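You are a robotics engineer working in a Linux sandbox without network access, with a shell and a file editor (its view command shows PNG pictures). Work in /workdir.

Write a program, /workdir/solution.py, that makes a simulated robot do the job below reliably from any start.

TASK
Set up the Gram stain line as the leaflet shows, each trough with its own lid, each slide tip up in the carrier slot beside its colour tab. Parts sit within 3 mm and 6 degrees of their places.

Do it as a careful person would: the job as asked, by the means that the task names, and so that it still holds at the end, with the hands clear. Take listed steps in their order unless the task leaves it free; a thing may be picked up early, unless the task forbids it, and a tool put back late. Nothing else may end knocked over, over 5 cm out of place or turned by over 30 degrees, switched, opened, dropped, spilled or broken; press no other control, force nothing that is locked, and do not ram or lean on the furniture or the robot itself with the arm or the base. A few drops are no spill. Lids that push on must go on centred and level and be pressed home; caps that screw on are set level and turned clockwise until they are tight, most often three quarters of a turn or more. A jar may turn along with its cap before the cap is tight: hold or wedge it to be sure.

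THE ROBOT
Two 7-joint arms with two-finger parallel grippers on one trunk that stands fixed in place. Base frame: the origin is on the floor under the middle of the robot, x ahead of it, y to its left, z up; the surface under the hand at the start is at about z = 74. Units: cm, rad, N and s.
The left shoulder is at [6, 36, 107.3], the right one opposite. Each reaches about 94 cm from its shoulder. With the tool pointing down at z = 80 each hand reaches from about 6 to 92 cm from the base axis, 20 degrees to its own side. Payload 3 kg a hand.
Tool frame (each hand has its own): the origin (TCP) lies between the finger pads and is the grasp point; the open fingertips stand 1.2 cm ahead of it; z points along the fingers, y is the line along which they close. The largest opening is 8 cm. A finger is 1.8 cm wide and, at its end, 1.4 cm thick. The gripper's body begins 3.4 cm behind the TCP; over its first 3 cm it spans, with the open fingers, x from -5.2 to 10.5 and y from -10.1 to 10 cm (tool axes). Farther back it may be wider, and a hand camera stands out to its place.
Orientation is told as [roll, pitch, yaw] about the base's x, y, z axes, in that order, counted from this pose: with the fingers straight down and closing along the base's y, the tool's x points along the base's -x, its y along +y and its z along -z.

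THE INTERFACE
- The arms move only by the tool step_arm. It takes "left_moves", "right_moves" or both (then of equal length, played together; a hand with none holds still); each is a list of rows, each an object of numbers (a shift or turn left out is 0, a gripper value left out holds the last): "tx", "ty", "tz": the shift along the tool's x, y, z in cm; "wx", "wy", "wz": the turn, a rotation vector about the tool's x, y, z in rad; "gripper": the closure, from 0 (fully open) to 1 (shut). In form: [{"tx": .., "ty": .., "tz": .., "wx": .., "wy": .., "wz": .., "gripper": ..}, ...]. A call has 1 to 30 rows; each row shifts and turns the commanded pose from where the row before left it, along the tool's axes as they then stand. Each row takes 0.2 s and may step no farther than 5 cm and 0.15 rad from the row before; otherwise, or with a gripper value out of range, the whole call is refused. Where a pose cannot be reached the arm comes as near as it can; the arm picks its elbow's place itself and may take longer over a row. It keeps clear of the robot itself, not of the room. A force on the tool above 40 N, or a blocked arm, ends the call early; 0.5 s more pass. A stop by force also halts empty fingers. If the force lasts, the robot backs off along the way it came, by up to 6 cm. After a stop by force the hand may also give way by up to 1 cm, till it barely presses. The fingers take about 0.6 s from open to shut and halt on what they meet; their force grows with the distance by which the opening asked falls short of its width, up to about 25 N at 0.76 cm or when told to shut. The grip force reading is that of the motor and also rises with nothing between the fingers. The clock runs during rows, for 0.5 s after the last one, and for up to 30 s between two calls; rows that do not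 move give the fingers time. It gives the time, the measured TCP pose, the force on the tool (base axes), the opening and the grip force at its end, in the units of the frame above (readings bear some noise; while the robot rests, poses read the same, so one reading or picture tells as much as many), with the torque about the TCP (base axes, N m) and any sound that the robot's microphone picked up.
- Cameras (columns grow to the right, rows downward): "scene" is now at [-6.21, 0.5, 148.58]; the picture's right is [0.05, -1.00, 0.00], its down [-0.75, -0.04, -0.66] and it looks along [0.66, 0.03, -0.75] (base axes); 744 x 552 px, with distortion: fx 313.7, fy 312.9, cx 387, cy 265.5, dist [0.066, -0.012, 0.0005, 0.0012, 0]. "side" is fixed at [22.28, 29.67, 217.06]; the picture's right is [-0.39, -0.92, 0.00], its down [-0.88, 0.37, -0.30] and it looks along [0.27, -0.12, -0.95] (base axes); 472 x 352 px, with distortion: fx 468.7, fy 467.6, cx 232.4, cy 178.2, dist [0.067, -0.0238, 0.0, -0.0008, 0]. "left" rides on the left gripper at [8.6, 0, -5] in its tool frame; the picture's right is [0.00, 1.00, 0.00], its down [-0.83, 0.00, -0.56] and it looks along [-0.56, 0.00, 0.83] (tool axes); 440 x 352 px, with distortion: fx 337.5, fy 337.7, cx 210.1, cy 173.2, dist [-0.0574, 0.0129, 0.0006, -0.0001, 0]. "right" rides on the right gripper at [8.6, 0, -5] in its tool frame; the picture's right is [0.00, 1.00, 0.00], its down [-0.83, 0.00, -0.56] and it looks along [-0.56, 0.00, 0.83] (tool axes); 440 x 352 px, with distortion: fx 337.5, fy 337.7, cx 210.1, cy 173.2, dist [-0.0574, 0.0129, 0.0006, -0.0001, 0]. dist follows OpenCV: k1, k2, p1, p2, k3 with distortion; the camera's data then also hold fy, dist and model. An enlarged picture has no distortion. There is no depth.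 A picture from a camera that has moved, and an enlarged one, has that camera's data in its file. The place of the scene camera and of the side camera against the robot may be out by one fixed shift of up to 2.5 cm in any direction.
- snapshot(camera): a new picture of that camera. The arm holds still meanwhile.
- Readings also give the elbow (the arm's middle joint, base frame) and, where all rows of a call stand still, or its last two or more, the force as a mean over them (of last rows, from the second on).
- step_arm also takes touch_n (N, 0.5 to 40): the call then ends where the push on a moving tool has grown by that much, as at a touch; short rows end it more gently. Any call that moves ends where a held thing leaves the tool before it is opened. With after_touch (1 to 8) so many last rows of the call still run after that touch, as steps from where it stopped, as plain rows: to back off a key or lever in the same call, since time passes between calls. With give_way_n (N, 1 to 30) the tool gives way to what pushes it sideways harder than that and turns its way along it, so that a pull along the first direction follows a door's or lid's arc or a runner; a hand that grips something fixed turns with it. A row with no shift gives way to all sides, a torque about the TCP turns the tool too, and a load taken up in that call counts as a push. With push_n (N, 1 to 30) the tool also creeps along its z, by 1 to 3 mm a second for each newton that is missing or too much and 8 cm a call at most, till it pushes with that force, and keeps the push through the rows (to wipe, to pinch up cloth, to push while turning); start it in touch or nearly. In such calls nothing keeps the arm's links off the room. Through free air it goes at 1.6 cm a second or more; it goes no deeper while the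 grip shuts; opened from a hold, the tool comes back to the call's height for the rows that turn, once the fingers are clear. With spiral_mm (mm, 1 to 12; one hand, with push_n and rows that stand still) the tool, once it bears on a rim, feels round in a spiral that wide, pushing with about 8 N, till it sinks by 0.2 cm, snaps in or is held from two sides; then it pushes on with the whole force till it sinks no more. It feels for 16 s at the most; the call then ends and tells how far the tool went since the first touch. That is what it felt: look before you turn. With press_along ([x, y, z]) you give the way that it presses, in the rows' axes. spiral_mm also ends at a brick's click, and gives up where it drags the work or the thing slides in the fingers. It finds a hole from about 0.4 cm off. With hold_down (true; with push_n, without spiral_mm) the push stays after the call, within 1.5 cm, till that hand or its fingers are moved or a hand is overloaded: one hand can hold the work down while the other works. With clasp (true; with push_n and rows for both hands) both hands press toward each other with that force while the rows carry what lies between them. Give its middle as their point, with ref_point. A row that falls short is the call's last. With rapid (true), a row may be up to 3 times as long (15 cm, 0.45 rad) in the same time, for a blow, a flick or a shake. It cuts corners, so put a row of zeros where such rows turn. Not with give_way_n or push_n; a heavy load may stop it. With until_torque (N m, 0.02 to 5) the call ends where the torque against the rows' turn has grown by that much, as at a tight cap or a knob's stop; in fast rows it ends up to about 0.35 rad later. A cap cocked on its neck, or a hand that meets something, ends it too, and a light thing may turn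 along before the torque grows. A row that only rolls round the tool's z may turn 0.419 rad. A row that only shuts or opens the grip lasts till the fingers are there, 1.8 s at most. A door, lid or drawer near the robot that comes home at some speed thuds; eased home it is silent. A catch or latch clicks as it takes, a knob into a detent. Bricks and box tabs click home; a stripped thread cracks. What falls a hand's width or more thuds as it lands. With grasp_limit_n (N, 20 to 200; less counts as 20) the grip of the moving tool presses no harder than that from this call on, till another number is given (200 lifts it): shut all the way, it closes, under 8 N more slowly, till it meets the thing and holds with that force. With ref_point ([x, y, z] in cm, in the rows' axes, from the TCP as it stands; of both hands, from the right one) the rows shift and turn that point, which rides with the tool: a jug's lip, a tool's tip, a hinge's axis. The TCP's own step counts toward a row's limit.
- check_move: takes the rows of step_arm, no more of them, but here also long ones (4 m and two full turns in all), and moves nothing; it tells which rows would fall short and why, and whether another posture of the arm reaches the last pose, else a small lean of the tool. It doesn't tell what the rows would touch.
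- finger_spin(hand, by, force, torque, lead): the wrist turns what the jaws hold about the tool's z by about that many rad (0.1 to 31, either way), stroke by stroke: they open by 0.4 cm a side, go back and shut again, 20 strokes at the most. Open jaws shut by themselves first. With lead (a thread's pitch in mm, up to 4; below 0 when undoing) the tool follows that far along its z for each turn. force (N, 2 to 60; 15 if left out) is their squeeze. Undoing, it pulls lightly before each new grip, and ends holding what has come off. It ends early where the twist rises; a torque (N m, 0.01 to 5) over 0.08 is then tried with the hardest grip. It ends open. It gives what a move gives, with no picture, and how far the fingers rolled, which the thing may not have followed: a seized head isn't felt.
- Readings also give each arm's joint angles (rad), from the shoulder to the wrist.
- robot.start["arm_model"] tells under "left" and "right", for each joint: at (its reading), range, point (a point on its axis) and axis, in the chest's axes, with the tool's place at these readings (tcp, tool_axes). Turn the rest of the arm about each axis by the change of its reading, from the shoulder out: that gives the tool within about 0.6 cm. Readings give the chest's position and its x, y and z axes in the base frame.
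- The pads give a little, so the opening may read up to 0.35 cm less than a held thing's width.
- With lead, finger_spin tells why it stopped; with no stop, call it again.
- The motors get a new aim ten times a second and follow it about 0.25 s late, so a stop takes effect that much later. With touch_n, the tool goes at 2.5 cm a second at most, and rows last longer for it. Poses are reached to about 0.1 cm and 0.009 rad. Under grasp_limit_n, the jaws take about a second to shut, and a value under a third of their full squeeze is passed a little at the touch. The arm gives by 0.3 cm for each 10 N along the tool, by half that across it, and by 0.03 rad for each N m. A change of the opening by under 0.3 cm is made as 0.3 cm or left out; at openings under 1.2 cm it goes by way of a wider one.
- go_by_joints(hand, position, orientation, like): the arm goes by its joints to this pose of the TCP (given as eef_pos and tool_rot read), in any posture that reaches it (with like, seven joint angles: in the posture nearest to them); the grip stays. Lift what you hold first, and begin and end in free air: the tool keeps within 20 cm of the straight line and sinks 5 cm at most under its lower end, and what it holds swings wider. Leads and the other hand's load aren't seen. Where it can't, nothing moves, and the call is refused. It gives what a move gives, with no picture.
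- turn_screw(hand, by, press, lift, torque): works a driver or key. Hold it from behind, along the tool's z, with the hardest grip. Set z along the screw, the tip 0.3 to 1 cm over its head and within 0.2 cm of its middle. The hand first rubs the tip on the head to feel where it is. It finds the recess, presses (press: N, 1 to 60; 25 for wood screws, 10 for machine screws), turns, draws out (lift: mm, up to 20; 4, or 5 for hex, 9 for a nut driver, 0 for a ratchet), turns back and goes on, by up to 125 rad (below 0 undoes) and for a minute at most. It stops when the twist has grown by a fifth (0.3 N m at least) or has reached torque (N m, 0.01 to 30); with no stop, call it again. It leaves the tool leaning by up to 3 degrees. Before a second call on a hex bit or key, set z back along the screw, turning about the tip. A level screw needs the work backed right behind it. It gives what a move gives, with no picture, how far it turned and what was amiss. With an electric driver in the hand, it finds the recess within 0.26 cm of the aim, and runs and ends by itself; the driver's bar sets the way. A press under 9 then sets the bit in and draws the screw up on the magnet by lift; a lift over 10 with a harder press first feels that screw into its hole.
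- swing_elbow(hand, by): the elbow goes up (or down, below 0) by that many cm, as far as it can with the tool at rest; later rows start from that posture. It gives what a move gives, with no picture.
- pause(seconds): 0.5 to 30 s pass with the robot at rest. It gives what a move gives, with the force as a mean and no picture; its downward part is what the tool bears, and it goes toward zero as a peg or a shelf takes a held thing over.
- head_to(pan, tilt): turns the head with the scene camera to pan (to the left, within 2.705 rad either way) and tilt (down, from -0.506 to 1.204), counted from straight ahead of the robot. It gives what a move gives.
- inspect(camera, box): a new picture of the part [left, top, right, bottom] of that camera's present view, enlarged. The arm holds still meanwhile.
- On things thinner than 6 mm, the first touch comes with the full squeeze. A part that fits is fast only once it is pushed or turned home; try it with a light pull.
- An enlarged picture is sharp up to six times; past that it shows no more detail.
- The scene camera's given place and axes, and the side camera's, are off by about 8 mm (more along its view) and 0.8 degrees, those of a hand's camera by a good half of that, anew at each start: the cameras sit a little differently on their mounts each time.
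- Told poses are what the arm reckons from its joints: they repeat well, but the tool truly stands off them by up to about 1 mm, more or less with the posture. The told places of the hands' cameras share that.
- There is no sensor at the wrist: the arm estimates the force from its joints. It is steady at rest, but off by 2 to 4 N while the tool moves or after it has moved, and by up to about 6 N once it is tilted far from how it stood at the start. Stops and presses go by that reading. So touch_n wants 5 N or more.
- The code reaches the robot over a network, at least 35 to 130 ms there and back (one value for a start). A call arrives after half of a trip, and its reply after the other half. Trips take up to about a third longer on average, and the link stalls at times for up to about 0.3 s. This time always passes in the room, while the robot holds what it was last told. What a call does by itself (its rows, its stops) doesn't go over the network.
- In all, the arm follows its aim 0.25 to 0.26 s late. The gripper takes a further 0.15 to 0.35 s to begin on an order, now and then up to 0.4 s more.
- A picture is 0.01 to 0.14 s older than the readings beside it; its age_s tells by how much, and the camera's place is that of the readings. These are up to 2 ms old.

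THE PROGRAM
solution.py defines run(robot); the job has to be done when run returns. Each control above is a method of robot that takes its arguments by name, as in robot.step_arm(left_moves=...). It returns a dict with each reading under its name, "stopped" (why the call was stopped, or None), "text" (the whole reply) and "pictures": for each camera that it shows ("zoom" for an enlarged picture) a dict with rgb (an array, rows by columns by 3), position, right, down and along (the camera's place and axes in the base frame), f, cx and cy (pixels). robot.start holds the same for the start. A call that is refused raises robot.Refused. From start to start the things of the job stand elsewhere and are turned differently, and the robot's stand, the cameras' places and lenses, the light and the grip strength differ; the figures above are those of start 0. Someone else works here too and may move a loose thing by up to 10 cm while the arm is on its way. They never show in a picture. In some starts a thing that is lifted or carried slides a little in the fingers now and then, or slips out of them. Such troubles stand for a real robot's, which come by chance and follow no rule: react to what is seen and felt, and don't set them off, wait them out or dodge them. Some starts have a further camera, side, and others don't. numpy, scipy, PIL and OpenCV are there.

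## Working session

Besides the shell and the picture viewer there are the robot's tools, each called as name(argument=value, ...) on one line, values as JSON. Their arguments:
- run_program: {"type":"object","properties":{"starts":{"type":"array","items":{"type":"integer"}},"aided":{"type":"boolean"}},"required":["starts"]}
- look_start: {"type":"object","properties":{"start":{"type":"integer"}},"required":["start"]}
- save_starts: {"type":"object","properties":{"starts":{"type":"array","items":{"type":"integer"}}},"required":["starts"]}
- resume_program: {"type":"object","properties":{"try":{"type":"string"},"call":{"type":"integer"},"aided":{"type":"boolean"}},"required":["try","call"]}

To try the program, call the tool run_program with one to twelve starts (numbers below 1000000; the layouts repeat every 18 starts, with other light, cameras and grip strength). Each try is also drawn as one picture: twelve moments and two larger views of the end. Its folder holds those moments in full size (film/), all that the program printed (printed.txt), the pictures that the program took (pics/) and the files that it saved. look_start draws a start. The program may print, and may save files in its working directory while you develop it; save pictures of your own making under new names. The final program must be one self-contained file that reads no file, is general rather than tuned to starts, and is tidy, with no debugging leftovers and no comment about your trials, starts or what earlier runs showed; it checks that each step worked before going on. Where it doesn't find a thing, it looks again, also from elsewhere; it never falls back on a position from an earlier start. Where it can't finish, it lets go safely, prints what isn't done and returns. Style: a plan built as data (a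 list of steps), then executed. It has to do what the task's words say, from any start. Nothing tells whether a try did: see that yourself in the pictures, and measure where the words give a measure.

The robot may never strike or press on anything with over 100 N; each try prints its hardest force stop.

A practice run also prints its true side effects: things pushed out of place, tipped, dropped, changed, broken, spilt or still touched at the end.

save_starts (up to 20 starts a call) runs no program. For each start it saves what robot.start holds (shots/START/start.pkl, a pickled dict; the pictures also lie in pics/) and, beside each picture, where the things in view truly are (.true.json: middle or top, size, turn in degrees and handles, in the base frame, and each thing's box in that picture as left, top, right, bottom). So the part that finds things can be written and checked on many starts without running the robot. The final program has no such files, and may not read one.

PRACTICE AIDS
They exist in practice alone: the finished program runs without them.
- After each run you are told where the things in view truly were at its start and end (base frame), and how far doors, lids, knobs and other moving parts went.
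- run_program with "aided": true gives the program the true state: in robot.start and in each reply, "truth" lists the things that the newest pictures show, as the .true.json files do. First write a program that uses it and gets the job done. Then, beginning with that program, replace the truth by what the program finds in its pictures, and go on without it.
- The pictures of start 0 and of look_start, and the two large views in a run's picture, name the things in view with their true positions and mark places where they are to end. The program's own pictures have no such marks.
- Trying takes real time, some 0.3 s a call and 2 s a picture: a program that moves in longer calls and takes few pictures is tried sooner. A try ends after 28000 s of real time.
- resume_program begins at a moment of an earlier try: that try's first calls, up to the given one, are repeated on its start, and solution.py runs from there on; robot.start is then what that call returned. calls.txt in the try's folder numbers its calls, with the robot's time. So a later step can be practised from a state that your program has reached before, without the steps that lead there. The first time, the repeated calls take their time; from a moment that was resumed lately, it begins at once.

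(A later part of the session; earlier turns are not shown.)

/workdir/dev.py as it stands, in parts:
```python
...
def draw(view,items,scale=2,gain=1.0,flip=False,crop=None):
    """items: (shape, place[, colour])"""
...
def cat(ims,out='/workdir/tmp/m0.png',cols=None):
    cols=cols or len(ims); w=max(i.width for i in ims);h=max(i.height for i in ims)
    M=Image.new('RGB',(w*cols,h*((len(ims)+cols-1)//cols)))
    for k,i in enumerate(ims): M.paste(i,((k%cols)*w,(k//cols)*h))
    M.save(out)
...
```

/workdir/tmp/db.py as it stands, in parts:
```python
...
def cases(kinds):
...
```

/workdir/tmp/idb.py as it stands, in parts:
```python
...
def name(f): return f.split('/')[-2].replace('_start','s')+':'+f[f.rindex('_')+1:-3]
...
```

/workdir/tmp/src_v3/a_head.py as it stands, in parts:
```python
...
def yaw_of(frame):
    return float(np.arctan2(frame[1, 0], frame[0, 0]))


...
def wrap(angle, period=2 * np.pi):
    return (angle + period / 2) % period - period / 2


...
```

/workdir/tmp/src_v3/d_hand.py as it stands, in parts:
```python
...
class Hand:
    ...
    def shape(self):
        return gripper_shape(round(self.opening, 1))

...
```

```bash
cd /workdir && cat src/g_job.py
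```

```text
# ---------------------------------------------------------------- handling

LOOK_BACK = 8.0
ATTEMPTS = 10
ROUNDS = 3
# How a load may shift between the pads: mostly down, and round the line along which they close.
HOLD_SPREAD = (0.1, 0.06, 0.4, 0.008, 0.02, 0.008)

Transfer = namedtuple("Transfer", "hand grip goal")


class Job(Scene):
    """Carries out the plan."""

    def __init__(self, robot):
        super().__init__(robot)
        self.troubles = (Trouble, robot.Refused)
        self.busy = None

    def prepare(self):
        """Calibrates the cameras, draws up the plan and finds the parts."""
        self.park_all()
        self.find_rack()
        for hand in self.hands:
            self.calibrate(hand, first=hand is self.hands[0])
        self.calibrate_head()
        self.find_leaflet()
        tab_colours, tip_colours = self.find_stand()
        self.parts = {(step.kind, step.colour): Part(step) for step in make_plan(tab_colours)}
        for colour, y in zip(tip_colours, HOLDERS):
            self.parts["slide", colour].place = self.stand @ flat(0, y, SLIDE_FOOT)
        self.survey()

    def goal(self, part):
        """Where a part belongs. The slides follow the carrier, which has some play in the pan."""
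        if not part.is_slide:
            return self.rack @ part.step.seat
        carrier = self.parts[part.step.after]
        return turned_like(carrier.place, self.rack) @ inv(carrier.step.seat) @ part.step.seat

    def crowding(self, part, place, grip):
        """How tight it is for the gripper to take or leave a part at this pose: infinite if there is no room."""
        tool = place @ grip.tcp
        way = [backed(tool, distance) for distance in (0, 2.5, 5, LOOK_BACK)]
        fingers = Shape(finger_blocks(grip.width + part.kind.room))
        finger_gap = min(self.clearance(fingers, frame, part) for frame in way[:2])
        if finger_gap < 0.1 or lowest(fingers, tool) < self.level() + 0.15:
            return np.inf
        palm_gap = min(gap(PALM, tool, part.shape, place), lowest(PALM, tool) - self.level(),
                       *(self.clearance(PALM, frame, part) for frame in way))
        if palm_gap < 0.35:
            return np.inf
        return float(ramp(finger_gap, 0.8, 0.1) + 2 * ramp(palm_gap, 1.5, 0.35))

    def transfers(self, part, origin, goals, grips):
        """Yields the ways in which one hand can take a part from origin to one of the goals, the best first."""
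        queue, at_origin = [], {}
        for hand, grip in itertools.product(self.hands, grips):
            take = origin @ grip.tcp
            effort = grip.cost + hand.effort(take) + 0.3 * sum(earlier is grip for earlier in part.tried)
            for goal in goals if np.isfinite(effort) else ():
                leave = goal @ grip.tcp
                cost = effort + hand.effort(leave)
                if np.isfinite(cost):
                    winding = abs(hand.coordinates(take)[5] - hand.coordinates(leave)[5])
                    camera_beyond = leave[:3, 0] @ self.rack[:3, 0] > 0.5
                    cost += 0.1 * winding + camera_beyond * (6 if part.is_slide else 0.7)
                    queue.append((cost, len(queue), False, Transfer(hand, grip, goal)))
        heapq.heapify(queue)
        while queue:
            cost, number, complete, transfer = heapq.heappop(queue)
            if complete:
                yield transfer
                continue
            if id(transfer.grip) not in at_origin:
                at_origin[id(transfer.grip)] = self.crowding(part, origin, transfer.grip)
            cost += at_origin[id(transfer.grip)]
            cost += self.crowding(part, transfer.goal, transfer.grip) if np.isfinite(cost) else 0
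            if np.isfinite(cost):
                heapq.heappush(queue, (cost, number, True, transfer))

    def feasible(self, part, transfer):
        """Whether the arm can really follow a transfer, from where it is now."""
        hand, grip, goal = transfer
        take, leave = part.place @ grip.tcp, goal @ grip.tcp
        above = backed(take, LOOK_BACK)
        approach = self.route(hand, hand.aim, above) + [above] if apart(hand.aim, above) > 2 else []
        return hand.can_follow(approach + [take] + self.route(hand, take, leave, part, inv(grip.tcp))
                               + [leave, backed(leave, LOOK_BACK)])

    def choose(self, part, transfers):
        """The first of the transfers that is feasible, or None."""
        for transfer in itertools.islice(transfers, 30):
            self.park_all(but=transfer.hand)
            if self.feasible(part, transfer):
                return transfer
        return None

    def free_spots(self, part, seat):
        """Frames on bare bench near a part, within reach of a hand that also reaches the seat. Each comes in its free yaws."""
        self.park_all()
        view = self.watch(self.rack, 24, 56, 0)
        footprint = [(x, y, 0) for x in span(6.5, 0.8) for y in span(4, 0.8)]
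        middles = [at_height(self.rack @ flat(x, y, 0), self.level()) for x in (-14, -7, 0, 7) for y in span(48, 4)]
        groups = []
        for middle in sorted(middles, key=lambda middle: apart(middle, part.place)):
            if len(groups) < 8 and any(hand.reaches(middle) and hand.reaches(seat) for hand in self.hands):
                spots = [middle @ flat(0, 0, 0, yaw) for yaw in np.arange(6) * np.pi / 6]
                spots = [spot for spot in spots if self.clearance(part.shape, spot, part) > 2 and np.quantile(
                    contrast(view.sample(view.project(apply(spot, footprint)), 1.5), np.ones(3)), 0.97) < 0.35]
                groups += [spots + [spot @ HALF_TURN for spot in spots]] if spots else []
        return sum(groups, [])

    def detour(self, part, seat, every):
        """A transfer to a free spot, on which the part is nearer to upright or easier to take on from; or None."""
        grips = [grip for grip in every if tilt_of(part.place @ grip.tcp @ DOWN) < MOST_LEAN
                 and np.isfinite(self.crowding(part, part.place, grip))]
        spots = self.free_spots(part, seat) if grips else []
        for number, rest in enumerate(part.rests[:part.nearest_rest(part.place)[0] + 1]):
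            verdicts = {}

            def leads_on(transfer):
                if id(transfer.goal) not in verdicts:
                    spot = transfer.goal @ inv(rest)
                    onward = [spot @ flat(0, 0, 0, yaw) @ better for yaw in span(np.pi, np.pi / 2)[1:]
                              for better in part.rests[:number]] or [seat, seat @ HALF_TURN]
                    verdicts[id(transfer.goal)] = any(self.transfers(part, transfer.goal, onward, every))
                return verdicts[id(transfer.goal)]

            goals = [spot @ rest @ side for spot in spots for side in (np.eye(4), HALF_TURN)[:1 + bool(number)]]
            transfer = self.choose(part, filter(leads_on, self.transfers(part, part.place, goals, grips)))
            if transfer:
                return transfer
        return None

    def next_transfer(self, part, seat):
        """The transfer that takes a part to its seat or else on a detour, by an ordinary grip if that can be."""
        for grips in (part.kind.grips, part.kind.grips + part.kind.rescues):
            transfer = (self.choose(part, self.transfers(part, part.place, [seat, seat @ HALF_TURN], grips))
                        or not part.is_slide and self.detour(part, seat, grips))
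            if transfer:
                return transfer
        raise Trouble("no hand can take it to its place")

    def measure(self, view, part):
        """The pose of a part that should be near the place that is known for it."""
        flattened = part.flattened(part.place, self.level())
        if part.is_slide:
            place, share = track(view, part.shape, part.place, (0.2, 0.2, 0.1, 0.015, 0.04, 0.03))
        elif flattened is None:
            place, share = track(view, part.shape, part.place, (0.2, 0.2, 0.12, 0.02, 0.02, 0.02))
        else:
            starts = [flattened, match(view, part.shape, flattened, 2.5, span(0.15, 0.03), 0.15)[0]]
            place, share = max((track(view, part.shape, start, (0.3, 0.3, 0.06, 0.002, 0.002, 0.03))
                                for start in starts), key=lambda found: found[1])
        if share < 0.5:
            raise Trouble("it is not where it was")
        return place

    def pick(self, part, transfer):
        """Takes hold of a part. Returns False if the transfer must be chosen anew, as when the part has been moved."""
        hand, grip, _ = transfer
        self.travel(hand, backed(part.place @ grip.tcp, LOOK_BACK), grip.width + part.kind.room)
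        if not self.feasible(part, transfer):
            part.tried += [grip] * 10
            return False
        expected, part.place = part.place, self.measure(self.look(hand), part)
        shift = inv(expected) @ part.place
        if np.linalg.norm(shift[:3, 3]) > 1.5 or np.linalg.norm(turn_of(shift)) > 0.12:
            return False
        tool = part.place @ grip.tcp
        if hand.feel([backed(tool, LOOK_BACK - 1.5), tool]):
            if np.linalg.norm(hand.aim[:3, 3] - tool[:3, 3]) > 0.5:
                raise Trouble("the hand met something on its way down")
            hand.move([backed(hand.aim, 0.2)])
        hand.grip(0, grasp_limit_n=part.kind.squeeze)
        if not max(grip.width - 0.45, 0.1) < hand.opening < grip.width + 0.3:
            raise Trouble("the fingers did not close on it")
        self.take_up(hand, part, grip)
        return True

    def take_up(self, hand, part, grip):
        """Measures how a part sits in the fingers that have closed on it, before it is lifted."""
        view = self.look(hand)
        if part.is_slide:
            place = self.measure(view, part)
        else:
            # The pads have centred the part between them and turned it square to them.
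            off = inv(hand.aim) @ part.place @ grip.tcp
            place = hand.aim @ pose(off[:3, 3] * (1, 0, 1), turn_of(off) * (0, 1, 0)) @ inv(grip.tcp)
            if outline(view, part.shape, place).worth.sum() > 12:
                seen, share = settle(view, part.shape, place, (0.1, 0.05, 0.06, 0.004, 0.004, 0.006), pivot=hand.aim)
                if share < 0.55:
                    seen, share = track(view, part.shape, place, (0.3, 0.08, 0.2, 0.02, 0.04, 0.02), hand.aim)
                if share < 0.5:
                    raise Trouble("it has moved from where it was")
                place = seen
        hand.origin, hand.held = place, inv(hand.aim) @ place
        hand.load, part.place, part.seated = part, None, False

    def check_hold(self, hand):
        """Measures how the load has shifted in the fingers. Returns the view, in which the load is now known."""
        view, shape = self.look(hand), hand.load.shape
        place = hand.aim @ hand.held
        if outline(view, shape, place).worth.sum() > 12:
            pivot = flat(*hand.aim[:3, 3], np.arctan2(-hand.aim[0, 1], hand.aim[1, 1]))
            seen, share = track(view, shape, place, HOLD_SPREAD, pivot)
            if share < 0.5:
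                seen, share = track(view, shape, place, np.multiply(HOLD_SPREAD, (6, 1, 2, 1, 7, 1)), pivot)
            if share < 0.5:
                raise Trouble("it is not seen in the hand")
            if displacement(view, shape, place, seen) > 2.5:
                hand.held = inv(hand.aim) @ seen
        view.things.append((shape, hand.aim @ hand.held))
        return view

    def drift(self, view, part):
        """How far what is to bear a part is seen to stand from its reckoned place, as a motion in the base frame."""
        pivot = pose(self.goal(part)[:3, 3])
        if part.is_slide:
            carrier = self.parts[part.step.after]
            bearers, spread = [(carrier.shape, carrier.place)], (0.2, 0.25, 0.05, 0.02)
        else:
            bearers, spread = [(RACK, self.rack)], (0.15, 0.15, 0.05, 0.002)
            bearers += [(other.shape, other.place) for other in self.parts.values() if other.seated
                        and other is not part and other.step.kind in ("trough", "drip pan")]
        values, _ = fit([(view, shape, lambda v, place=place: (view.pose, pivot @ flat(*v) @ inv(pivot) @ place))
                         for shape, place in bearers], spread, (10, 6, 3, 2))
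        return pivot @ flat(*values) @ inv(pivot)

    def carry(self, hand, goal):
        """Carries the load to above a pose, and looks how it has fared."""
        corners = self.route(hand, hand.aim, goal @ inv(hand.held), hand.load, hand.held)
        hand.move(corners, 3.5)
        self.check_hold(hand)
        return at_height(goal, (corners[1] @ hand.held)[2, 3])

    def insert(self, hand, goal):
        """Lowers the load into its seat, lined up with what the hand's camera shows of both."""
        part, aside = hand.load, np.eye(4)
        hover = part.kind.entry + 0.7
        if hand.feel([place @ inv(hand.held) for place in (self.carry(hand, goal), raised(goal, hover))]):
            raise Trouble("it met something above its place")
        for _ in range(8):
            seat = aside @ self.drift(self.check_hold(hand), part) @ goal
            above, home = (raised(seat, height) @ inv(hand.held) for height in (hover, -0.4))
            off = inv(seat) @ hand.aim @ hand.held
            if np.linalg.norm(off[:2, 3]) > 0.3 or np.linalg.norm(turn_of(off)) > 0.025:
                hand.move([above], 1)
                continue
            hand.feel([above, above, home], 0.25)
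            if not part.is_slide and (hand.measured @ hand.held - seat)[2, 3] > 0.2:
                hand.feel_round()
                self.check_hold(hand)
            reached = hand.measured @ hand.held
            if reached[2, 3] - seat[2, 3] < min(0.42 * part.kind.entry, 0.5) and tilt_of(reached) < 0.05:
                return
            # A part that hangs on the rim leans away from it.
            if tilt_of(reached) > 0.035:
                aside = pose((*0.25 * unit(reached[:2, 2]), 0)) @ aside
            hand.move([raised(hand.aim, hover + seat[2, 3] - lowest(part.shape, reached))], 1)
        raise Trouble("it does not go into its place")

    def set_down(self, hand, goal):
        """Carries the load to a pose, and lowers it there till it stands."""
        if not hand.feel([place @ inv(hand.held) for place in (self.carry(hand, goal), raised(goal, 0.8))]):
            hand.feel([raised(goal, -0.3) @ inv(hand.held)], 0.25)

    def release(self, hand, part):
        if hand.load is part:
            part.place, hand.load = hand.measured @ hand.held, None
        hand.grip(min(hand.opening + part.kind.room, FULL_OPENING))
        hand.move([backed(hand.aim, LOOK_BACK)], 2.5)

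    def note_place(self, part, seat, place):
        """Notes whether a part that was seen at this pose sits in the seat that was seen with it."""
        part.seated, part.place, part.lost = part.fits(seat, place), place, False
        if part.seated:
            error = inv(seat) @ turned_like(place, seat) if part.step.kind == "carrier" else np.eye(4)
            part.place = self.goal(part) @ flat(*error[:2, 3], 0, yaw_of(error))

    def inspect_seat(self, view, part):
        """Measures a part that was just let go against its seat. If it seems amiss it counts as lost."""
        seat = self.drift(view, part) @ self.goal(part)
        spread = (0.1, 0.1, 0.15, 0.02, 0.04, 0.03) if part.is_slide else (0.15, 0.15, 0.15, 0.02, 0.02, 0.02)
        place, share = track(view, part.shape, seat, spread)
        if share > 0.6 and part.fits(seat, place):
            self.note_place(part, seat, place)
        else:
            part.lost = True

    def attempt(self, part):
        """One try at bringing a part to its place, or a stage nearer to it."""
        seat = self.goal(part)
        if part.lost:
            self.note_place(part, seat, self.find_again(part, seat))
            if part.seated:
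                return
        hand, grip, goal = transfer = self.next_transfer(part, seat)
        direct = apart(goal, seat) < 0.01
        self.busy = hand
        if not self.pick(part, transfer):
            return
        part.tried.append(grip)
        if direct:
            self.insert(hand, goal)
        else:
            self.set_down(hand, goal)
        self.release(hand, part)
        if direct:
            self.inspect_seat(self.look(hand), part)

    def recover(self, hand, part):
        """After a trouble: puts back what the hand still holds, and leaves it empty and clear of the things."""
        try:
            if hand.load is part and hand.opening > 0.05:
                hand.raise_elbow()
                self.set_down(hand, hand.origin)
        except self.troubles:
            if hand.opening > 0.05:
                hand.feel([raised(hand.aim, self.level() - lowest(part.shape, hand.aim @ hand.held))])
        finally:
            fallen = hand.load is part and hand.opening <= 0.05
            self.release(hand, part)
            if fallen:
                part.place = flat(*part.place[:2, 3], self.level(), yaw_of(part.place))

    def do_step(self, part):
        """Tries till the part is in its place, or till the same trouble has come for the third time."""
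        troubles = Counter()
        for _ in range(ATTEMPTS):
            self.busy = None
            try:
                self.attempt(part)
            except self.troubles as trouble:
                print(f"{part.name}: {trouble}")
                troubles[str(trouble)] += 1
                part.lost = True
                if self.busy is not None:
                    self.recover(self.busy, part)
            if part.seated or troubles and (self.busy is None or max(troubles.values()) == 3):
                return

    def review(self):
        """Looks over the rack with the head. A part that does not show in its seat counts as lost."""
        self.park_all()
        view = self.watch(self.rack, 9, 24, 10)
        for part in self.parts.values():
            if part.seated and outline(view, part.shape, part.place).worth.sum() > 12:
                if settle(view, part.shape, part.place, (0.15, 0.15, 0.15, 0.01, 0.01, 0.01))[1] < 0.4:
                    part.seated, part.lost = False, True

    def missing(self):
        return [part.name for part in self.parts.values() if not part.seated] if self.parts else ["every step"]

    def execute(self):
        """Goes through the plan, and again for the steps that have failed."""
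        for _ in range(ROUNDS):
            try:
                if not self.parts:
                    self.prepare()
                for part in self.parts.values():
                    if not part.seated and (part.step.after is None or self.parts[part.step.after].seated):
                        self.do_step(part)
                self.review()
            except self.troubles as trouble:
                print(f"Interrupted: {trouble}")
            if not self.missing():
                return


def run(robot):
    job = Job(robot)
    job.execute()
    print("Not done: " + ", ".join(job.missing()) if job.missing() else "The stain line is set up.")
```

```bash
cd /workdir && cat devtail.py build.sh tmp/db.py; ls tmp/drift_*; sed -n 260,275p src/c_vision.py
```

```text
# ================================================================ dev hooks
import pickle as _pk, os as _os, time as _tm, traceback as _tb
from PIL import Image as _I, ImageDraw as _D
np.set_printoptions(precision=2, suppress=True, linewidth=200)
_S = dict(n=0, clock=0, pic=0, t0=_tm.time(), rec=[])
def _log(*a):
    with open('log.txt', 'a') as f: print('%5.1f' % _S['clock'], *a, file=f)
def _pp(T):
    if T is None: return 'None'
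    e = Rotation.from_matrix(T[:3, :3]).as_euler('xyz'); return '[%.2f %.2f %.2f|%.3f %.3f %.3f]' % (*T[:3, 3], *e)
def _true(p):
    c = p.step.colour; t = _S.get('T', {}).get({'trough': c + ' stain trough', 'lid': c + ' trough lid', 'drip pan': 'drip pan', 'carrier': 'slide carrier', 'slide': c + '-tipped slide'}[p.step.kind])
    return 'TRUE %s yaw %s tilt %s z %s' % (t['centre'], t.get('yaw'), t.get('tilt'), t.get('foot_top_z')) if t else ''
class _Proxy:
    def __init__(s, r): s._r = r; s.start = r.start; s.Refused = r.Refused
    def __getattr__(s, name):
        def call(**kw):
            rep = getattr(s._r, name)(**kw); _S['n'] += 1
            _S['clock'] = rep.get('clock', _S['clock'])
            if _S['clock'] > 1500 or _tm.time() - _S['t0'] > 3000: raise SystemError('dev budget')
            for t in rep.get('truth', ()): _S.setdefault('T', {})[t['name']] = t
            with open('rec.pk', 'ab') as f: _pk.dump((name, kw, rep), f)
            if name == 'step_arm':
                h = 'left' if 'left_moves' in kw else 'right'
                _log('  #%d' % _S['n'], h[0], len(kw[h + '_moves']), {k: v for k, v in kw.items() if 'moves' not in k} or '', rep[h + '_eef_pos'], rep[h + '_tool_rot'], 'F', rep[h + '_force'], 'o', rep[h + '_opening'], (rep['stopped'] or '').split('): ')[-1][:32], [k + str(v)[:80] for k, v in rep.items() if 'out of reach' in k] or '', [str(v) for k, v in rep.items() if 'sound' in k or 'hear' in k] or '')
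            elif name == 'swing_elbow': _log('  #%d swing' % _S['n'], rep[kw['hand'] + '_elbow'], rep[kw['hand'] + '_joint angles'])
            elif name == 'check_move' and 'short' in rep['text']: _log('  #%d check' % _S['n'], rep['text'])
            return rep
        return call
def _draw(view, items, tag):
    im = np.clip(view.rgb * 150, 0, 255); I = _I.fromarray((255 * (im / 255) ** 0.8).astype(np.uint8)); d = _D.Draw(I)
    for sh, pl in items:
        line = outline(view, sh, pl)
        if len(line.points):
            for u, v in view.project(apply(pl, line.points)): d.point([u + .5, v + .5], fill=(0, 255, 0))
    if view.size[0] == 440: I = I.rotate(180)
    _D.Draw(I).text((2, 2), '%d %s' % (_S['n'], tag), fill=(255, 255, 0)); _os.makedirs('ov', exist_ok=True)
    _S['pic'] += 1; I.save('ov/%03d_%03d_%s.jpg' % (_S['n'], _S['pic'], tag), quality=88)
_track, _settle, _fit, _align = track, settle, fit, align
def track(view, shape, place, spread, pivot=None):
    r = _track(view, shape, place, spread, pivot); pv = flat(*place[:3, 3], yaw_of(place)) if pivot is None else pivot
    _log('    track', shape.colour, _pp(inv(pv) @ r[0] @ inv(place) @ pv), '%.2f' % r[1]); _draw(view, [(shape, r[0])], 'track'); return r
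def settle(view, shape, place, spread, reaches=(4, 3, 2), pivot=None):
    r = _settle(view, shape, place, spread, reaches, pivot)
    if view.size[0] == 440 or len(shape.blocks) > 5 or spread[0] == 0.15: _log('    settle', shape.colour, _pp(r[0]), '%.2f' % r[1]); _draw(view, [(shape, r[0])], 'settle')
    return r
def fit(sights, spread, reaches=(5, 3, 2), start=None):
    r = _fit(sights, spread, reaches, start)
    if len(spread) != 6 or spread[0] == 1.5: _log('    fit', np.array2string(r[0], precision=3), np.array(r[1]))
    return r
def _tag(job, sh):
    for n in ('RACK', 'RACK_PLATE', 'STAND', 'LEAFLET'):
        if sh is globals()[n]: return n
    for k, p in job.parts.items():
        if p.shape is sh: return k
    return float(2 * abs(sh.highs[0, 1]))
def _dumpview(job, v): return dict({k: getattr(v, k) for k in ('told', 'pose', 'focal', 'centre', 'distortion', 'size')}, rgb=v.rgb.astype(np.float16), things=[(_tag(job, sh), pl) for sh, pl in v.things])
def _truth(p):
    c = p.step.colour; return _S.get('T', {}).get({'trough': c + ' stain trough', 'lid': c + ' trough lid', 'drip pan': 'drip pan', 'carrier': 'slide carrier', 'slide': c + '-tipped slide'}[p.step.kind])
_identify = Scene.identify
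def identify(self, views, part, target, guesses):
    t = _tm.process_time(); r = _identify(self, views, part, target, guesses)
    _pk.dump(dict(views=[_dumpview(self, v) for v in views], key=(part.step.kind, part.step.colour), target=target, guesses=guesses, truth=_truth(part), result=r, rack=self.rack), open('id_%03d.pk' % _S['n'], 'wb'))
    _log('IDENT', part.name, len(views), 'target', target, r is not None and ((r @ part.shape.middle)[:3, 3], 'tilt %.0f' % np.degrees(tilt_of(r))), _true(part), '(%.0fs)' % (_tm.process_time() - t))
    return r
Scene.identify = identify
def _wrap(cls, name, show=None):
    f = getattr(cls, name)
    def g(self, *a, **k):
        t = _tm.process_time(); r = f(self, *a, **k)
        _log(name, *[x.name for x in a if hasattr(x, 'name')], show(self, r, *a) if show else '', '(%.1fs)' % (_tm.process_time() - t)); return r
    setattr(cls, name, g)
_wrap(Scene, 'find_rack', lambda s, r: _pp(s.rack)); _wrap(Scene, 'calibrate', lambda s, r, h: (_pp(s.rack), h.camera.bench_colour))
_wrap(Scene, 'find_stand', lambda s, r: (r, _pp(s.stand), _pp(s.leaflet)))
_wrap(Scene, 'survey', lambda s, r: [p.name for p in s.parts.values() if p.lost]); _wrap(Scene, 'find_again', lambda s, r, *a: _pp(r)); _wrap(Job, 'review', lambda s, r: [p.name for p in s.parts.values() if not p.seated]); _wrap(Job, 'free_spots', lambda s, r, *a: len(r))
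_wrap(Job, 'choose', lambda s, r, *a: r and (r.hand.name, r.grip.width, _pp(r.goal @ r.grip.tcp @ DOWN), _pp(a[0].place @ r.grip.tcp @ DOWN)))
_wrap(Job, 'inspect_seat', lambda s, r, v, p: (p.seated, _pp(p.place))); _wrap(Job, 'detour'); _wrap(Job, 'recover')
_wrap(Job, 'pick', lambda s, r, p, t: (r, _pp(t.hand.origin), _true(p))); _wrap(Job, 'check_hold', lambda s, r, h: (_pp(h.aim @ h.held), _true(h.load)))
_wrap(Job, 'release', lambda s, r, h, p: (_pp(p.place), _true(p)))
CHAOS = 0
if CHAOS:
    _carry = Job.carry
    def carry(self, hand, goal):
        part = hand.load; rng = _S.setdefault('rng', np.random.default_rng(int(abs(self.robot.start['left_eef_pos'][0]) * 1000)))
        if not hasattr(part, 'dropped') and not part.is_slide:
            part.dropped = True
            if rng.random() < {'trough': .6, 'lid': .25, 'drip pan': .6, 'carrier': .9}[part.step.kind]:
                a, b = self.route(hand, hand.aim, goal @ inv(hand.held), hand.load, hand.held)
                d = np.linalg.norm(a[:2, 3] - b[:2, 3]); f = min(rng.uniform(2, 16) / d, .85)
                ca, cb = hand.coordinates(a), hand.coordinates(b)
                c = ca + f * (cb - ca); c[2] += 1; c[3:5] += rng.uniform(-1, 1, 2) * (.45, .2) * (part.step.kind != 'lid'); e = c + (cb - ca) * min(7 / d, 1 - f) * (1, 1, 0, 0, 0, 1)
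                hand.move([a, leaning_pose(c)], 3.5)
                try: hand.play(hand.leg(hand.aim, leaning_pose(e), 3.5) + [leaning_pose(e)], opening=min(8, hand.opening + 1.5))
                except Trouble: pass
                hand.grip(0)
                _log('CHAOS', part.name); raise Trouble('dropped on purpose')
        return _carry(self, hand, goal)
    Job.carry = carry
    _plan = make_plan
    _do = Job.do_step
    def do_step(self, part):
        if part.is_slide: part.seated = True; part.shape = Shape([block(.01, .01, 0, .01)] + slide_shape('blue').blocks) if 0 else part.shape
        else: _do(self, part)
    Job.do_step = do_step
_run = run
def run(robot):
    _pk.dump(robot.start, open('rec.pk', 'wb'))
    try: _run(_Proxy(robot))
    except Exception: print(_tb.format_exc()); _log(_tb.format_exc())
    print('clock', _S['clock'], 'real %.0f' % (_tm.time() - _S['t0']), 'calls', _S['n'])
#!/bin/bash
cd /workdir; cat src/*.py > solution.py; if [ "$1" != final ]; then cat devtail.py >> solution.py; fi; if [ "$1" = chaos ]; then sed -i "s/^CHAOS = 0/CHAOS = 1/" solution.py; fi; python -m py_compile solution.py && python -m pyflakes solution.py 2>/dev/null | head
from tmp.idb import *
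def cases(kinds):
    for f in sorted(glob.glob('/workdir/tmp/drift_*.pkl')):
        j=Job(Fake()); j.parts={(s.kind,s.colour):Part(s) for s in make_plan(TIP_COLOURS)}
        for d in pickle.load(open(f,'rb')):
            if d['key'][0] not in kinds: continue
            j.rack=d['rack']
            for k,(pl,se) in d['parts'].items(): j.parts[k].place,j.parts[k].seated=pl,se
            dv=d['views'][0]; v=View.__new__(View); v.__dict__.update(dv); v.rgb=dv['rgb'].astype(np.float32); v.blurred={}
            v.things=[(globals()[t] if isinstance(t,str) else j.parts[t].shape if isinstance(t,tuple) else Shape(finger_blocks(t)),pl) for t,pl in dv['things']]
            yield f[f.rindex('start')+5:-4],j,j.parts[d['key']],v,d
if __name__=='__main__':
    ims=[]
    for r,j,p,v,d in cases(['slide']):
        if '%s:%d'%(r,d['n']) in sys.argv[1:]:
            c=j.parts['carrier','black']; D=j.drift(v,p); ims.append(draw(v,[(c.shape,D@c.place)],3,1.9,flip=True,crop=(130,0,300,230)))
    cat(ims,cols=min(4,len(ims)))
tmp/drift_012_start20.pkl
tmp/drift_012_start21.pkl
tmp/drift_012_start22.pkl
tmp/drift_012_start23.pkl
tmp/drift_012_start25.pkl
tmp/drift_012_start27.pkl
tmp/drift_012_start28.pkl
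tmp/drift_012_start29.pkl
tmp/drift_012_start30.pkl
tmp/drift_012_start42.pkl
            edges = (find_edges(view, line, inv(camera) @ place, reach) if len(line.points)
                     else (np.zeros((0, 2)), np.zeros((0, 2)), np.zeros(0)))
            matches.append((line, *edges))
        trust = np.concatenate([weights * line.worth for line, _, _, weights in matches])
        for scale in (0.5 * reach, 0.35 * reach, 0.25 * reach, 0.25 * reach):
            miss = np.concatenate(misses(values))
            slopes = np.column_stack([(np.concatenate(misses(values + 1e-4 * np.eye(len(spread))[k])) - miss) / 1e-4
                                      for k in free])
            weighted = slopes.T * (0.5 * trust / (1 + (miss / scale) ** 2))
            stiffness = 1 / spread[free] ** 2
            values[free] -= np.linalg.solve(weighted @ slopes + np.diag(stiffness),
                                            weighted @ miss + stiffness * values[free])
    shares = [float(line.worth @ (weights * (np.abs(miss) < 1.4 + 1.2 * line.faint)) / max(line.worth.sum(), 10))
              for (line, _, _, weights), miss in zip(matches, misses(values))]
    return values, shares
```

```bash
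cd /workdir && cat tmp/idb.py tmp/dumpdrift.py; cat > tmp/d2.py <<'E'
from tmp.db import *
for r,j,p,v,d in cases(['slide']):
    c=j.parts['carrier','black']; t=d['truth'].get(('carrier','black'))
    D=d['result']; pl=D@c.place
    e=(pl@c.shape.middle)[:3,3]-np.array(t['centre']); e0=(c.place@c.shape.middle)[:3,3]-np.array(t['centre'])
    print(r,d['n'],p.name[:6],d['load'] is not None and bool(d['load']),'known',e0,'seen',e,'yaw %.3f'%wrap(yaw_of(pl)-yaw_of(c.place)), t.get('yaw'), '%.1f'%np.degrees(yaw_of(c.place)))
E
./py tmp/d2.py | head -70
```

```text
"""offline identification on the dumped views"""
from dev import *
setup(globals())
class Fake:
    Refused=KeyError
    start=start(0)
def case(f):
    d=pickle.load(open(f,'rb')); j=Job(Fake()); j.rack=d['rack']
    j.parts={(s.kind,s.colour):Part(s) for s in make_plan(TIP_COLOURS)}
    views=[]
    for dv in d['views']:
        v=View.__new__(View); v.__dict__.update(dv); v.rgb=dv['rgb'].astype(np.float32); v.blurred={}
        v.things=[(globals()[t] if isinstance(t,str) else j.parts[t].shape if isinstance(t,tuple) else Shape(finger_blocks(t)),pl) for t,pl in dv['things']]
        for t,pl in dv['things']:
            if isinstance(t,tuple): j.parts[t].place=pl
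        views.append(v)
    return j,j.parts[d['key']],views,d
def files(pat='*'): return sorted(glob.glob('/workdir/runs/%s/id_*.pk'%pat))
def name(f): return f.split('/')[-2].replace('_start','s')+':'+f[f.rindex('_')+1:-3]
def byname(n):
    r,k=n.split(':'); a,b=r.split('s'); return '/workdir/runs/%s_start%s/id_%03d.pk'%(a,b,int(k))
def error(part,place,t): return np.linalg.norm((place@part.shape.middle)[:3,3]-t['centre']), np.degrees(tilt_of(place))-t.get('tilt',0)
if __name__=='__main__':
    ims=[]
    for n in sys.argv[1:]:
        j,part,views,d=case(byname(n)); print(n,d['truth'])
        ims+=[draw(v,[(part.shape,d['result'])] if d['result'] is not None else [],1,1.3,flip=True) for v in views]+[Image.new('RGB',(10,10))]*(4-len(views))
    cat(ims,cols=4)
import sys,os,pickle,tempfile
sys.path.insert(0,'/workdir')
from tmp.replay import *
from multiprocessing import Pool
def one(run):
    os.chdir(tempfile.mkdtemp()); ns={}; src=open('/workdir/runs/%s/solution.py'%run).read()
    exec(compile(src,'s','exec'),ns); ns['_draw']=lambda *a:None
    out=[]; J=ns['Job']; d0=J.drift
    def drift(self,view,part):
        r=d0(self,view,part); h=self.busy
        out.append(dict(n=ns['_S']['n'],views=[ns['_dumpview'](self,view)],key=(part.step.kind,part.step.colour),rack=self.rack,parts={k:(p.place,p.seated) for k,p in self.parts.items()},load=None if h.load is None else h.aim@h.held,truth={k:ns['_truth'](p) for k,p in self.parts.items()},result=r))
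        return r
    J.drift=drift
    class P(ns['_Proxy']): pass
    ns['_pk']=type('x',(),dict(dump=staticmethod(lambda *a:None)))
    ns['run'](Replay(run))
    pickle.dump(out,open('/workdir/tmp/drift_%s.pkl'%run,'wb')); print(run,len(out),flush=True)
if __name__=='__main__':
    with Pool(2) as P: P.map(one,sys.argv[1:],1)Traceback (most recent call last):
  File "/workdir/tmp/d2.py", line 6, in <module>
    print(r,d['n'],p.name[:6],d['load'] is not None and bool(d['load']),'known',e0,'seen',e,'yaw %.3f'%wrap(yaw_of(pl)-yaw_of(c.place)), t.get('yaw'), '%.1f'%np.degrees(yaw_of(c.place)))
                                                        ~~~~^^^^^^^^^^^
ValueError: The truth value of an array with more than one element is ambiguous. Use a.any() or a.all()
```

```bash
cd /workdir && cat > tmp/d2.py <<'E'
from tmp.db import *
import collections
out=collections.defaultdict(list)
for r,j,p,v,d in cases(['slide']):
    c=j.parts['carrier','black']; t=d['truth'].get(('carrier','black'))
    D=d['result']; pl=D@c.place
    e=(pl@c.shape.middle)[:3,3]-np.array(t['centre']); e0=(c.place@c.shape.middle)[:3,3]-np.array(t['centre'])
    out[r,tuple(np.round(e0,2)),t.get('yaw'),round(np.degrees(wrap(yaw_of(c.place),np.pi)),1)].append('%s%s%d(%.2f %.2f %.2f)'%(p.name[0],'H' if d['load'] is not None else '-',d['n'],*e))
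for k,v in out.items(): print(k[0],np.array(k[1]),k[2:],' '.join(v))
E
./py tmp/d2.py | head -70
```

```text
20 [ 0.01  0.12 -0.06] (-90.0, np.float64(-0.4)) wH227(-0.06 -0.04 -0.06)
20 [ 0.01  0.12 -0.06] (-91.0, np.float64(-0.4)) w-231(-0.01 0.26 -0.06) oH244(0.01 -0.10 -0.05)
20 [ 0.01  0.32 -0.06] (-91.0, np.float64(-0.4)) o-248(0.01 0.41 -0.05) yH259(0.00 0.20 -0.05)
20 [ 0.11  0.32 -0.06] (-91.0, np.float64(-0.4)) y-263(-0.06 0.20 -0.05) bH275(0.03 0.33 -0.05) bH278(0.04 0.32 -0.05)
20 [ 0.11  0.02 -0.06] (-90.0, np.float64(-0.4)) b-282(-0.03 -0.05 -0.06) pH294(-0.02 0.10 -0.05) p-298(-0.00 0.10 -0.05) gH310(-0.01 -0.07 -0.06) g-314(-0.06 -0.05 -0.06)
21 [ 0.01 -0.11 -0.14] (-90.0, np.float64(-0.2)) wH248(0.01 -0.09 -0.14)
21 [-0.09  0.09 -0.14] (-90.0, np.float64(-0.2)) w-252(-0.09 0.16 -0.14) oH263(-0.09 -0.03 -0.14)
21 [ 0.01  0.29 -0.14] (-90.0, np.float64(-0.2)) o-267(0.01 0.46 -0.14) yH278(0.00 0.22 -0.14) y-282(-0.03 0.21 -0.14) bH293(-0.03 0.21 -0.14)
21 [ 0.11  0.29 -0.14] (-90.0, np.float64(-0.2)) b-297(-0.05 0.21 -0.14) pH310(0.03 0.17 -0.14)
21 [ 0.21  0.19 -0.14] (-91.0, np.float64(-0.2)) p-314(0.10 0.02 -0.14) gH326(0.04 0.23 -0.14)
21 [ 0.11  0.09 -0.14] (-91.0, np.float64(-0.2)) g-330(-0.04 0.14 -0.14)
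22 [ 0.15  0.15 -0.11] (-90.0, np.float64(0.1)) wH247(0.15 0.15 -0.11) wH250(0.15 0.16 -0.11)
22 [ 0.15 -0.05 -0.11] (-89.0, np.float64(0.1)) w-254(0.15 0.14 -0.11) oH265(0.15 0.09 -0.11)
22 [ 0.15 -0.15 -0.11] (-90.0, np.float64(0.1)) o-269(0.08 -0.34 -0.11) yH280(0.20 0.13 -0.11) yH282(0.23 -0.35 -0.11) yH284(0.15 0.16 -0.11) yH286(0.26 -0.34 -0.11) yH288(0.11 0.15 -0.11) yH290(0.24 -0.33 -0.11) yH292(0.15 0.16 -0.11) yH294(0.23 -0.34 -0.11) yH324(0.11 0.11 -0.11) yH326(0.10 -0.34 -0.11) yH328(0.24 0.13 -0.11) yH330(0.30 -0.35 -0.11) yH332(0.11 0.14 -0.11) yH334(0.23 -0.34 -0.11) yH336(0.09 0.13 -0.11) yH338(0.29 -0.34 -0.11) yH368(0.15 -0.08 -0.11)
22 [-0.05 -0.05 -0.11] (-90.0, np.float64(0.1)) y-372(-0.02 -0.28 -0.11) bH383(0.00 -0.06 -0.11) b-387(-0.06 -0.05 -0.11) pH400(0.05 -0.13 -0.11)
22 [-0.05  0.15 -0.11] (-89.0, np.float64(0.1)) p-404(0.06 0.14 -0.10) gH417(0.07 0.05 -0.11)
22 [ 0.05  0.05 -0.11] (-90.0, np.float64(0.1)) g-421(-0.02 -0.10 -0.11)
23 [ 0.01  0.1  -0.08] (-90.0, np.float64(0.2)) wH270(0.01 -0.02 -0.08)
23 [ 0.01 -0.   -0.08] (-89.0, np.float64(0.2)) w-274(0.01 -0.07 -0.08) oH285(0.01 -0.08 -0.08)
23 [ 0.21 -0.   -0.08] (-90.0, np.float64(0.2)) o-289(0.21 -0.09 -0.08) yH300(0.21 0.19 -0.08) yH303(0.21 -0.07 -0.08)
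23 [ 0.11  0.1  -0.08] (-90.0, np.float64(0.2)) y-307(0.11 0.21 -0.08) bH318(0.02 -0.02 -0.08) p-339(-0.05 0.09 -0.08) gH352(-0.00 -0.04 -0.08) g-356(0.02 -0.01 -0.08)
23 [ 0.21  0.1  -0.08] (-90.0, np.float64(0.2)) b-322(0.03 -0.03 -0.08) pH335(0.00 0.11 -0.07)
25 [-0.03  0.11 -0.14] (90.0, np.float64(0.3)) wH245(-0.06 0.13 -0.13) o-265(-0.03 0.13 -0.14) yH277(-0.08 0.16 -0.13)
25 [ 0.07  0.11 -0.14] (90.0, np.float64(0.3)) w-249(0.03 0.15 -0.13) oH261(0.07 -0.01 -0.13)
25 [ 0.07  0.01 -0.14] (91.0, np.float64(0.3)) y-281(0.01 0.05 -0.13) bH294(-0.04 -0.11 -0.14)
25 [ 0.07  0.01 -0.14] (90.0, np.float64(0.3)) b-298(-0.04 -0.10 -0.14) pH310(-0.03 0.06 -0.13)
25 [ 0.17  0.01 -0.14] (90.0, np.float64(0.3)) p-314(0.01 0.10 -0.13) gH327(-0.01 -0.11 -0.14)
25 [-0.03  0.01 -0.14] (90.0, np.float64(0.3)) g-331(-0.04 -0.12 -0.13)
27 [ 0.03 -0.13 -0.07] (-90.0, np.float64(0.2)) wH274(-0.05 -0.13 -0.07)
27 [-0.07 -0.13 -0.07] (-90.0, np.float64(0.2)) w-278(-0.13 0.08 -0.08) oH289(-0.07 -0.38 -0.08)
27 [ 0.03  0.07 -0.07] (-91.0, np.float64(0.2)) o-293(0.03 0.12 -0.07) yH304(-0.07 -0.11 -0.07)
27 [ 0.03  0.07 -0.07] (-90.0, np.float64(0.2)) y-308(-0.19 -0.08 -0.07) bH321(-0.11 0.08 -0.08)
27 [ 0.13  0.07 -0.07] (-90.0, np.float64(0.2)) b-325(-0.16 0.11 -0.07) pH337(-0.08 -0.04 -0.08) p-341(-0.10 -0.06 -0.07) gH352(-0.06 -0.07 -0.08) g-356(-0.09 -0.06 -0.08)
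28 [ 0.04  0.04 -0.12] (90.0, np.float64(-0.5)) wH247(-0.04 0.15 -0.12)
28 [-0.06  0.04 -0.12] (90.0, np.float64(-0.5)) w-251(-0.12 0.15 -0.11) oH262(-0.06 0.12 -0.11)
28 [-0.06 -0.06 -0.12] (90.0, np.float64(-0.5)) o-266(-0.09 -0.15 -0.12) yH277(-0.14 0.09 -0.11)
28 [ 0.04 -0.06 -0.12] (89.0, np.float64(-0.5)) y-281(0.17 0.04 -0.12) bH292(-0.10 0.08 -0.11)
28 [ 0.14 -0.06 -0.12] (89.0, np.float64(-0.5)) b-296(-0.09 0.08 -0.11) pH309(0.11 0.01 -0.11) p-313(0.10 -0.03 -0.11) gH325(-0.05 0.08 -0.11) g-329(-0.07 0.10 -0.12)
29 [ 0.24  0.27 -0.11] (91.0, np.float64(-0.7)) wH250(0.22 0.14 -0.11) y-289(0.14 0.13 -0.11) bH302(0.27 0.23 -0.11) bH305(0.10 0.15 -0.11)
29 [ 0.24  0.17 -0.11] (91.0, np.float64(-0.7)) wH253(0.24 -0.03 -0.11)
29 [-0.06  0.17 -0.11] (91.0, np.float64(-0.7)) w-257(-0.09 0.16 -0.11) oH270(-0.06 0.10 -0.11)
29 [ 0.14  0.27 -0.11] (91.0, np.float64(-0.7)) o-274(0.14 0.29 -0.11) yH285(0.07 0.15 -0.11)
29 [ 0.04  0.07 -0.11] (90.0, np.float64(-0.7)) b-309(-0.08 -0.04 -0.11) pH321(0.09 0.05 -0.10)
29 [ 0.04  0.17 -0.11] (90.0, np.float64(-0.7)) p-325(0.06 0.15 -0.10) gH338(-0.06 0.04 -0.11)
29 [-0.06  0.07 -0.11] (89.0, np.float64(-0.7)) g-342(-0.12 -0.06 -0.11)
30 [ 0.27 -0.11 -0.11] (-91.0, np.float64(0.7)) wH273(0.25 0.17 -0.11)
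30 [ 0.17 -0.11 -0.11] (-91.0, np.float64(0.7)) wH276(-0.09 -0.27 -0.12) wH278(0.00 0.02 -0.12) wH280(0.13 0.07 -0.11)
30 [-0.03 -0.11 -0.11] (-89.0, np.float64(0.7)) w-284(-0.11 -0.25 -0.11) oH295(-0.04 0.24 -0.11) oH297(-0.07 -0.24 -0.11) oH299(-0.06 0.24 -0.11) oH301(-0.03 -0.13 -0.12) oH303(-0.03 0.22 -0.11) oH305(-0.03 -0.22 -0.11) oH307(-0.03 -0.02 -0.11)
30 [-0.03 -0.11 -0.11] (-90.0, np.float64(0.7)) o-311(-0.03 -0.05 -0.11) yH322(-0.09 -0.03 -0.10) b-341(-0.06 -0.04 -0.11) pH354(0.12 -0.19 -0.11)
30 [ 0.07 -0.11 -0.11] (-90.0, np.float64(0.7)) y-326(-0.03 0.21 -0.12) bH337(-0.05 -0.04 -0.10)
30 [-0.03  0.09 -0.11] (-89.0, np.float64(0.7)) p-358(0.08 0.07 -0.10) gH370(-0.10 -0.01 -0.10)
30 [ 0.17 -0.01 -0.11] (-89.0, np.float64(0.7)) g-374(-0.06 -0.07 -0.11)
42 [-0.08  0.05 -0.08] (-90.0, np.float64(0.3)) wH228(0.11 0.03 -0.08) wH230(-0.05 0.02 -0.07)
42 [ 0.02  0.05 -0.08] (-90.0, np.float64(0.3)) w-234(0.23 -0.03 -0.08) oH245(0.02 0.03 -0.08) o-249(0.02 0.05 -0.08) yH260(-0.05 0.04 -0.08) y-264(-0.08 0.05 -0.08) bH277(0.10 -0.04 -0.08) b-281(0.11 -0.07 -0.08) pH293(-0.07 0.01 -0.07)
42 [ 0.12  0.05 -0.08] (-90.0, np.float64(0.3)) p-297(-0.01 0.02 -0.07) gH308(0.00 0.02 -0.08) g-312(-0.02 0.02 -0.08)
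44 [-0.02 -0.03 -0.11] (90.0, np.float64(-0.0)) wH242(-0.10 -0.23 -0.12)
44 [-0.02  0.07 -0.11] (90.0, np.float64(-0.0)) w-246(-0.03 0.23 -0.11) oH257(0.08 -0.15 -0.11) g-321(-0.11 0.09 -0.11)
44 [-0.12  0.17 -0.11] (91.0, np.float64(-0.0)) o-261(-0.12 0.28 -0.11) yH272(-0.09 0.05 -0.11)
44 [-0.12  0.07 -0.11] (91.0, np.float64(-0.0)) y-276(-0.02 -0.23 -0.11) bH287(-0.04 -0.00 -0.11) p-306(-0.08 0.05 -0.11) gH317(-0.10 0.04 -0.11)
44 [-0.12 -0.03 -0.11] (91.0, np.float64(-0.0)) b-291(-0.07 -0.03 -0.11) pH302(-0.07 -0.03 -0.10)
```

```bash
cd /workdir && cat dev.py | head -60; cat > tmp/d3.py <<'E'
from tmp.db import *
ims=[]
for r,j,p,v,d in cases(['slide']):
    if '%s:%d'%(r,d['n']) in sys.argv[1:]:
        ims.append(draw(v,[],3,2.6,flip=True,crop=(130,0,300,230)))
cat(ims,cols=min(3,len(ims)))
E
./py tmp/d3.py 22:280 22:282 30:295 27:289 44:242 20:248
```

```text
"""offline helpers"""
import glob,pickle,json,os,sys,time
import numpy as np
from PIL import Image, ImageDraw
def source(parts=None):
    return ''.join(open(f).read() for f in sorted(glob.glob('/workdir/src/*.py')) if parts is None or os.path.basename(f)[0] in parts)
def draw(view,items,scale=2,gain=1.0,flip=False,crop=None):
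    """items: (shape, place[, colour])"""
    g=draw.ns
    im=np.clip(view.rgb*150,0,255); im=(255*(im/255)**(1/gain)).astype(np.uint8)
    I=Image.fromarray(im).resize((im.shape[1]*scale,im.shape[0]*scale),Image.BICUBIC); d=ImageDraw.Draw(I)
    for it in items:
        line=g['outline'](view,it[0],it[1])
        if len(line.points)==0: continue
        px=(view.project(g['apply'](it[1],line.points))+0.5)*scale-0.5
        for (u,v),f in zip(px,line.faint): d.ellipse([u-.8,v-.8,u+.8,v+.8],fill=it[2] if len(it)>2 else (255,255,0) if f else (0,255,0))
    if crop: I=I.crop([c*scale for c in crop])
    return I.rotate(180) if flip else I
def cat(ims,out='/workdir/tmp/m0.png',cols=None):
    cols=cols or len(ims); w=max(i.width for i in ims);h=max(i.height for i in ims)
    M=Image.new('RGB',(w*cols,h*((len(ims)+cols-1)//cols)))
    for k,i in enumerate(ims): M.paste(i,((k%cols)*w,(k//cols)*h))
    M.save(out)
def load(run,n): return pickle.load(open(glob.glob(f'/workdir/runs/{run}*/{n}.pkl')[0],'rb'))
def setup(ns,parts=None):
    exec(compile(source(parts),'src','exec'),ns); draw.ns=ns
np.set_printoptions(precision=3,suppress=True,linewidth=160)
def fitdims(ns,views,build,d0,dsig,locate,xsig,reaches,x0=None,verbose=True):
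    """joint fit of dims and pose parameters; locate(x,view)->(camera,place)"""
    outline,find_edges,inv=ns['outline'],ns['find_edges'],ns['inv']
    d=np.array(d0,float); x=np.zeros(len(xsig)) if x0 is None else np.array(x0,float); dsig=np.array(dsig,float); xsig=np.array(xsig,float)
    fd=np.flatnonzero(dsig); fx=np.flatnonzero(xsig)
    for reach in reaches:
        sh=build(d); shs=[build(d+1e-6*np.eye(len(d))[k]) for k in fd]
        J=[];r=[];w=[];per=[]
        for v in views:
            cam,pl=locate(x,v); v.pose=cam
            line=outline(v,sh,pl); seen=inv(cam)@pl
            if len(line.points)==0: continue
            found,n,wt=find_edges(v,line,seen,reach)
            res=lambda P,s: ((v.project(P,s)-found)*n).sum(1)
            r0=res(line.points,seen); cols=[]
            for s2 in shs:
                l2=outline(v,s2,pl)
                cols.append((res(l2.points,seen)-r0)/1e-6 if len(l2.points)==len(r0) else 0*r0)
            for k in fx:
                c2,p2=locate(x+1e-6*np.eye(len(x))[k],v); cols.append((res(line.points,inv(c2)@p2)-r0)/1e-6)
            Jv=np.column_stack(cols); Jv[np.abs(Jv)>3000]=0
            J.append(Jv); r.append(r0); w.append(wt); per.append((np.median(np.abs(r0[wt>0.3])) if (wt>0.3).any() else 9))
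        J=np.vstack(J); r=np.concatenate(r); w=np.concatenate(w)
        st=1/np.r_[dsig[fd],xsig[fx]]**2; cur=np.r_[(d-d0)[fd],x[fx]]; dl=np.zeros(len(st))
        for sc in (.5*reach,.35*reach,.25*reach,.25*reach):
            W=w/(1+((r+J@dl)/sc)**2); H=(J.T*W)@J+np.diag(st)
            dl=-np.linalg.solve(H,(J.T*W)@r+st*cur)
        d[fd]+=dl[:len(fd)]; x[fx]+=dl[len(fd):]
    if verbose: print('dims',d,'\n sd ',np.sqrt(np.diag(np.linalg.inv(H)))[:len(fd)],'\n x',x,'\n med',np.array(per))
    for v in views: v.pose=locate(x,v)[0]
    return d,x
def truth(s):
    T={}
```

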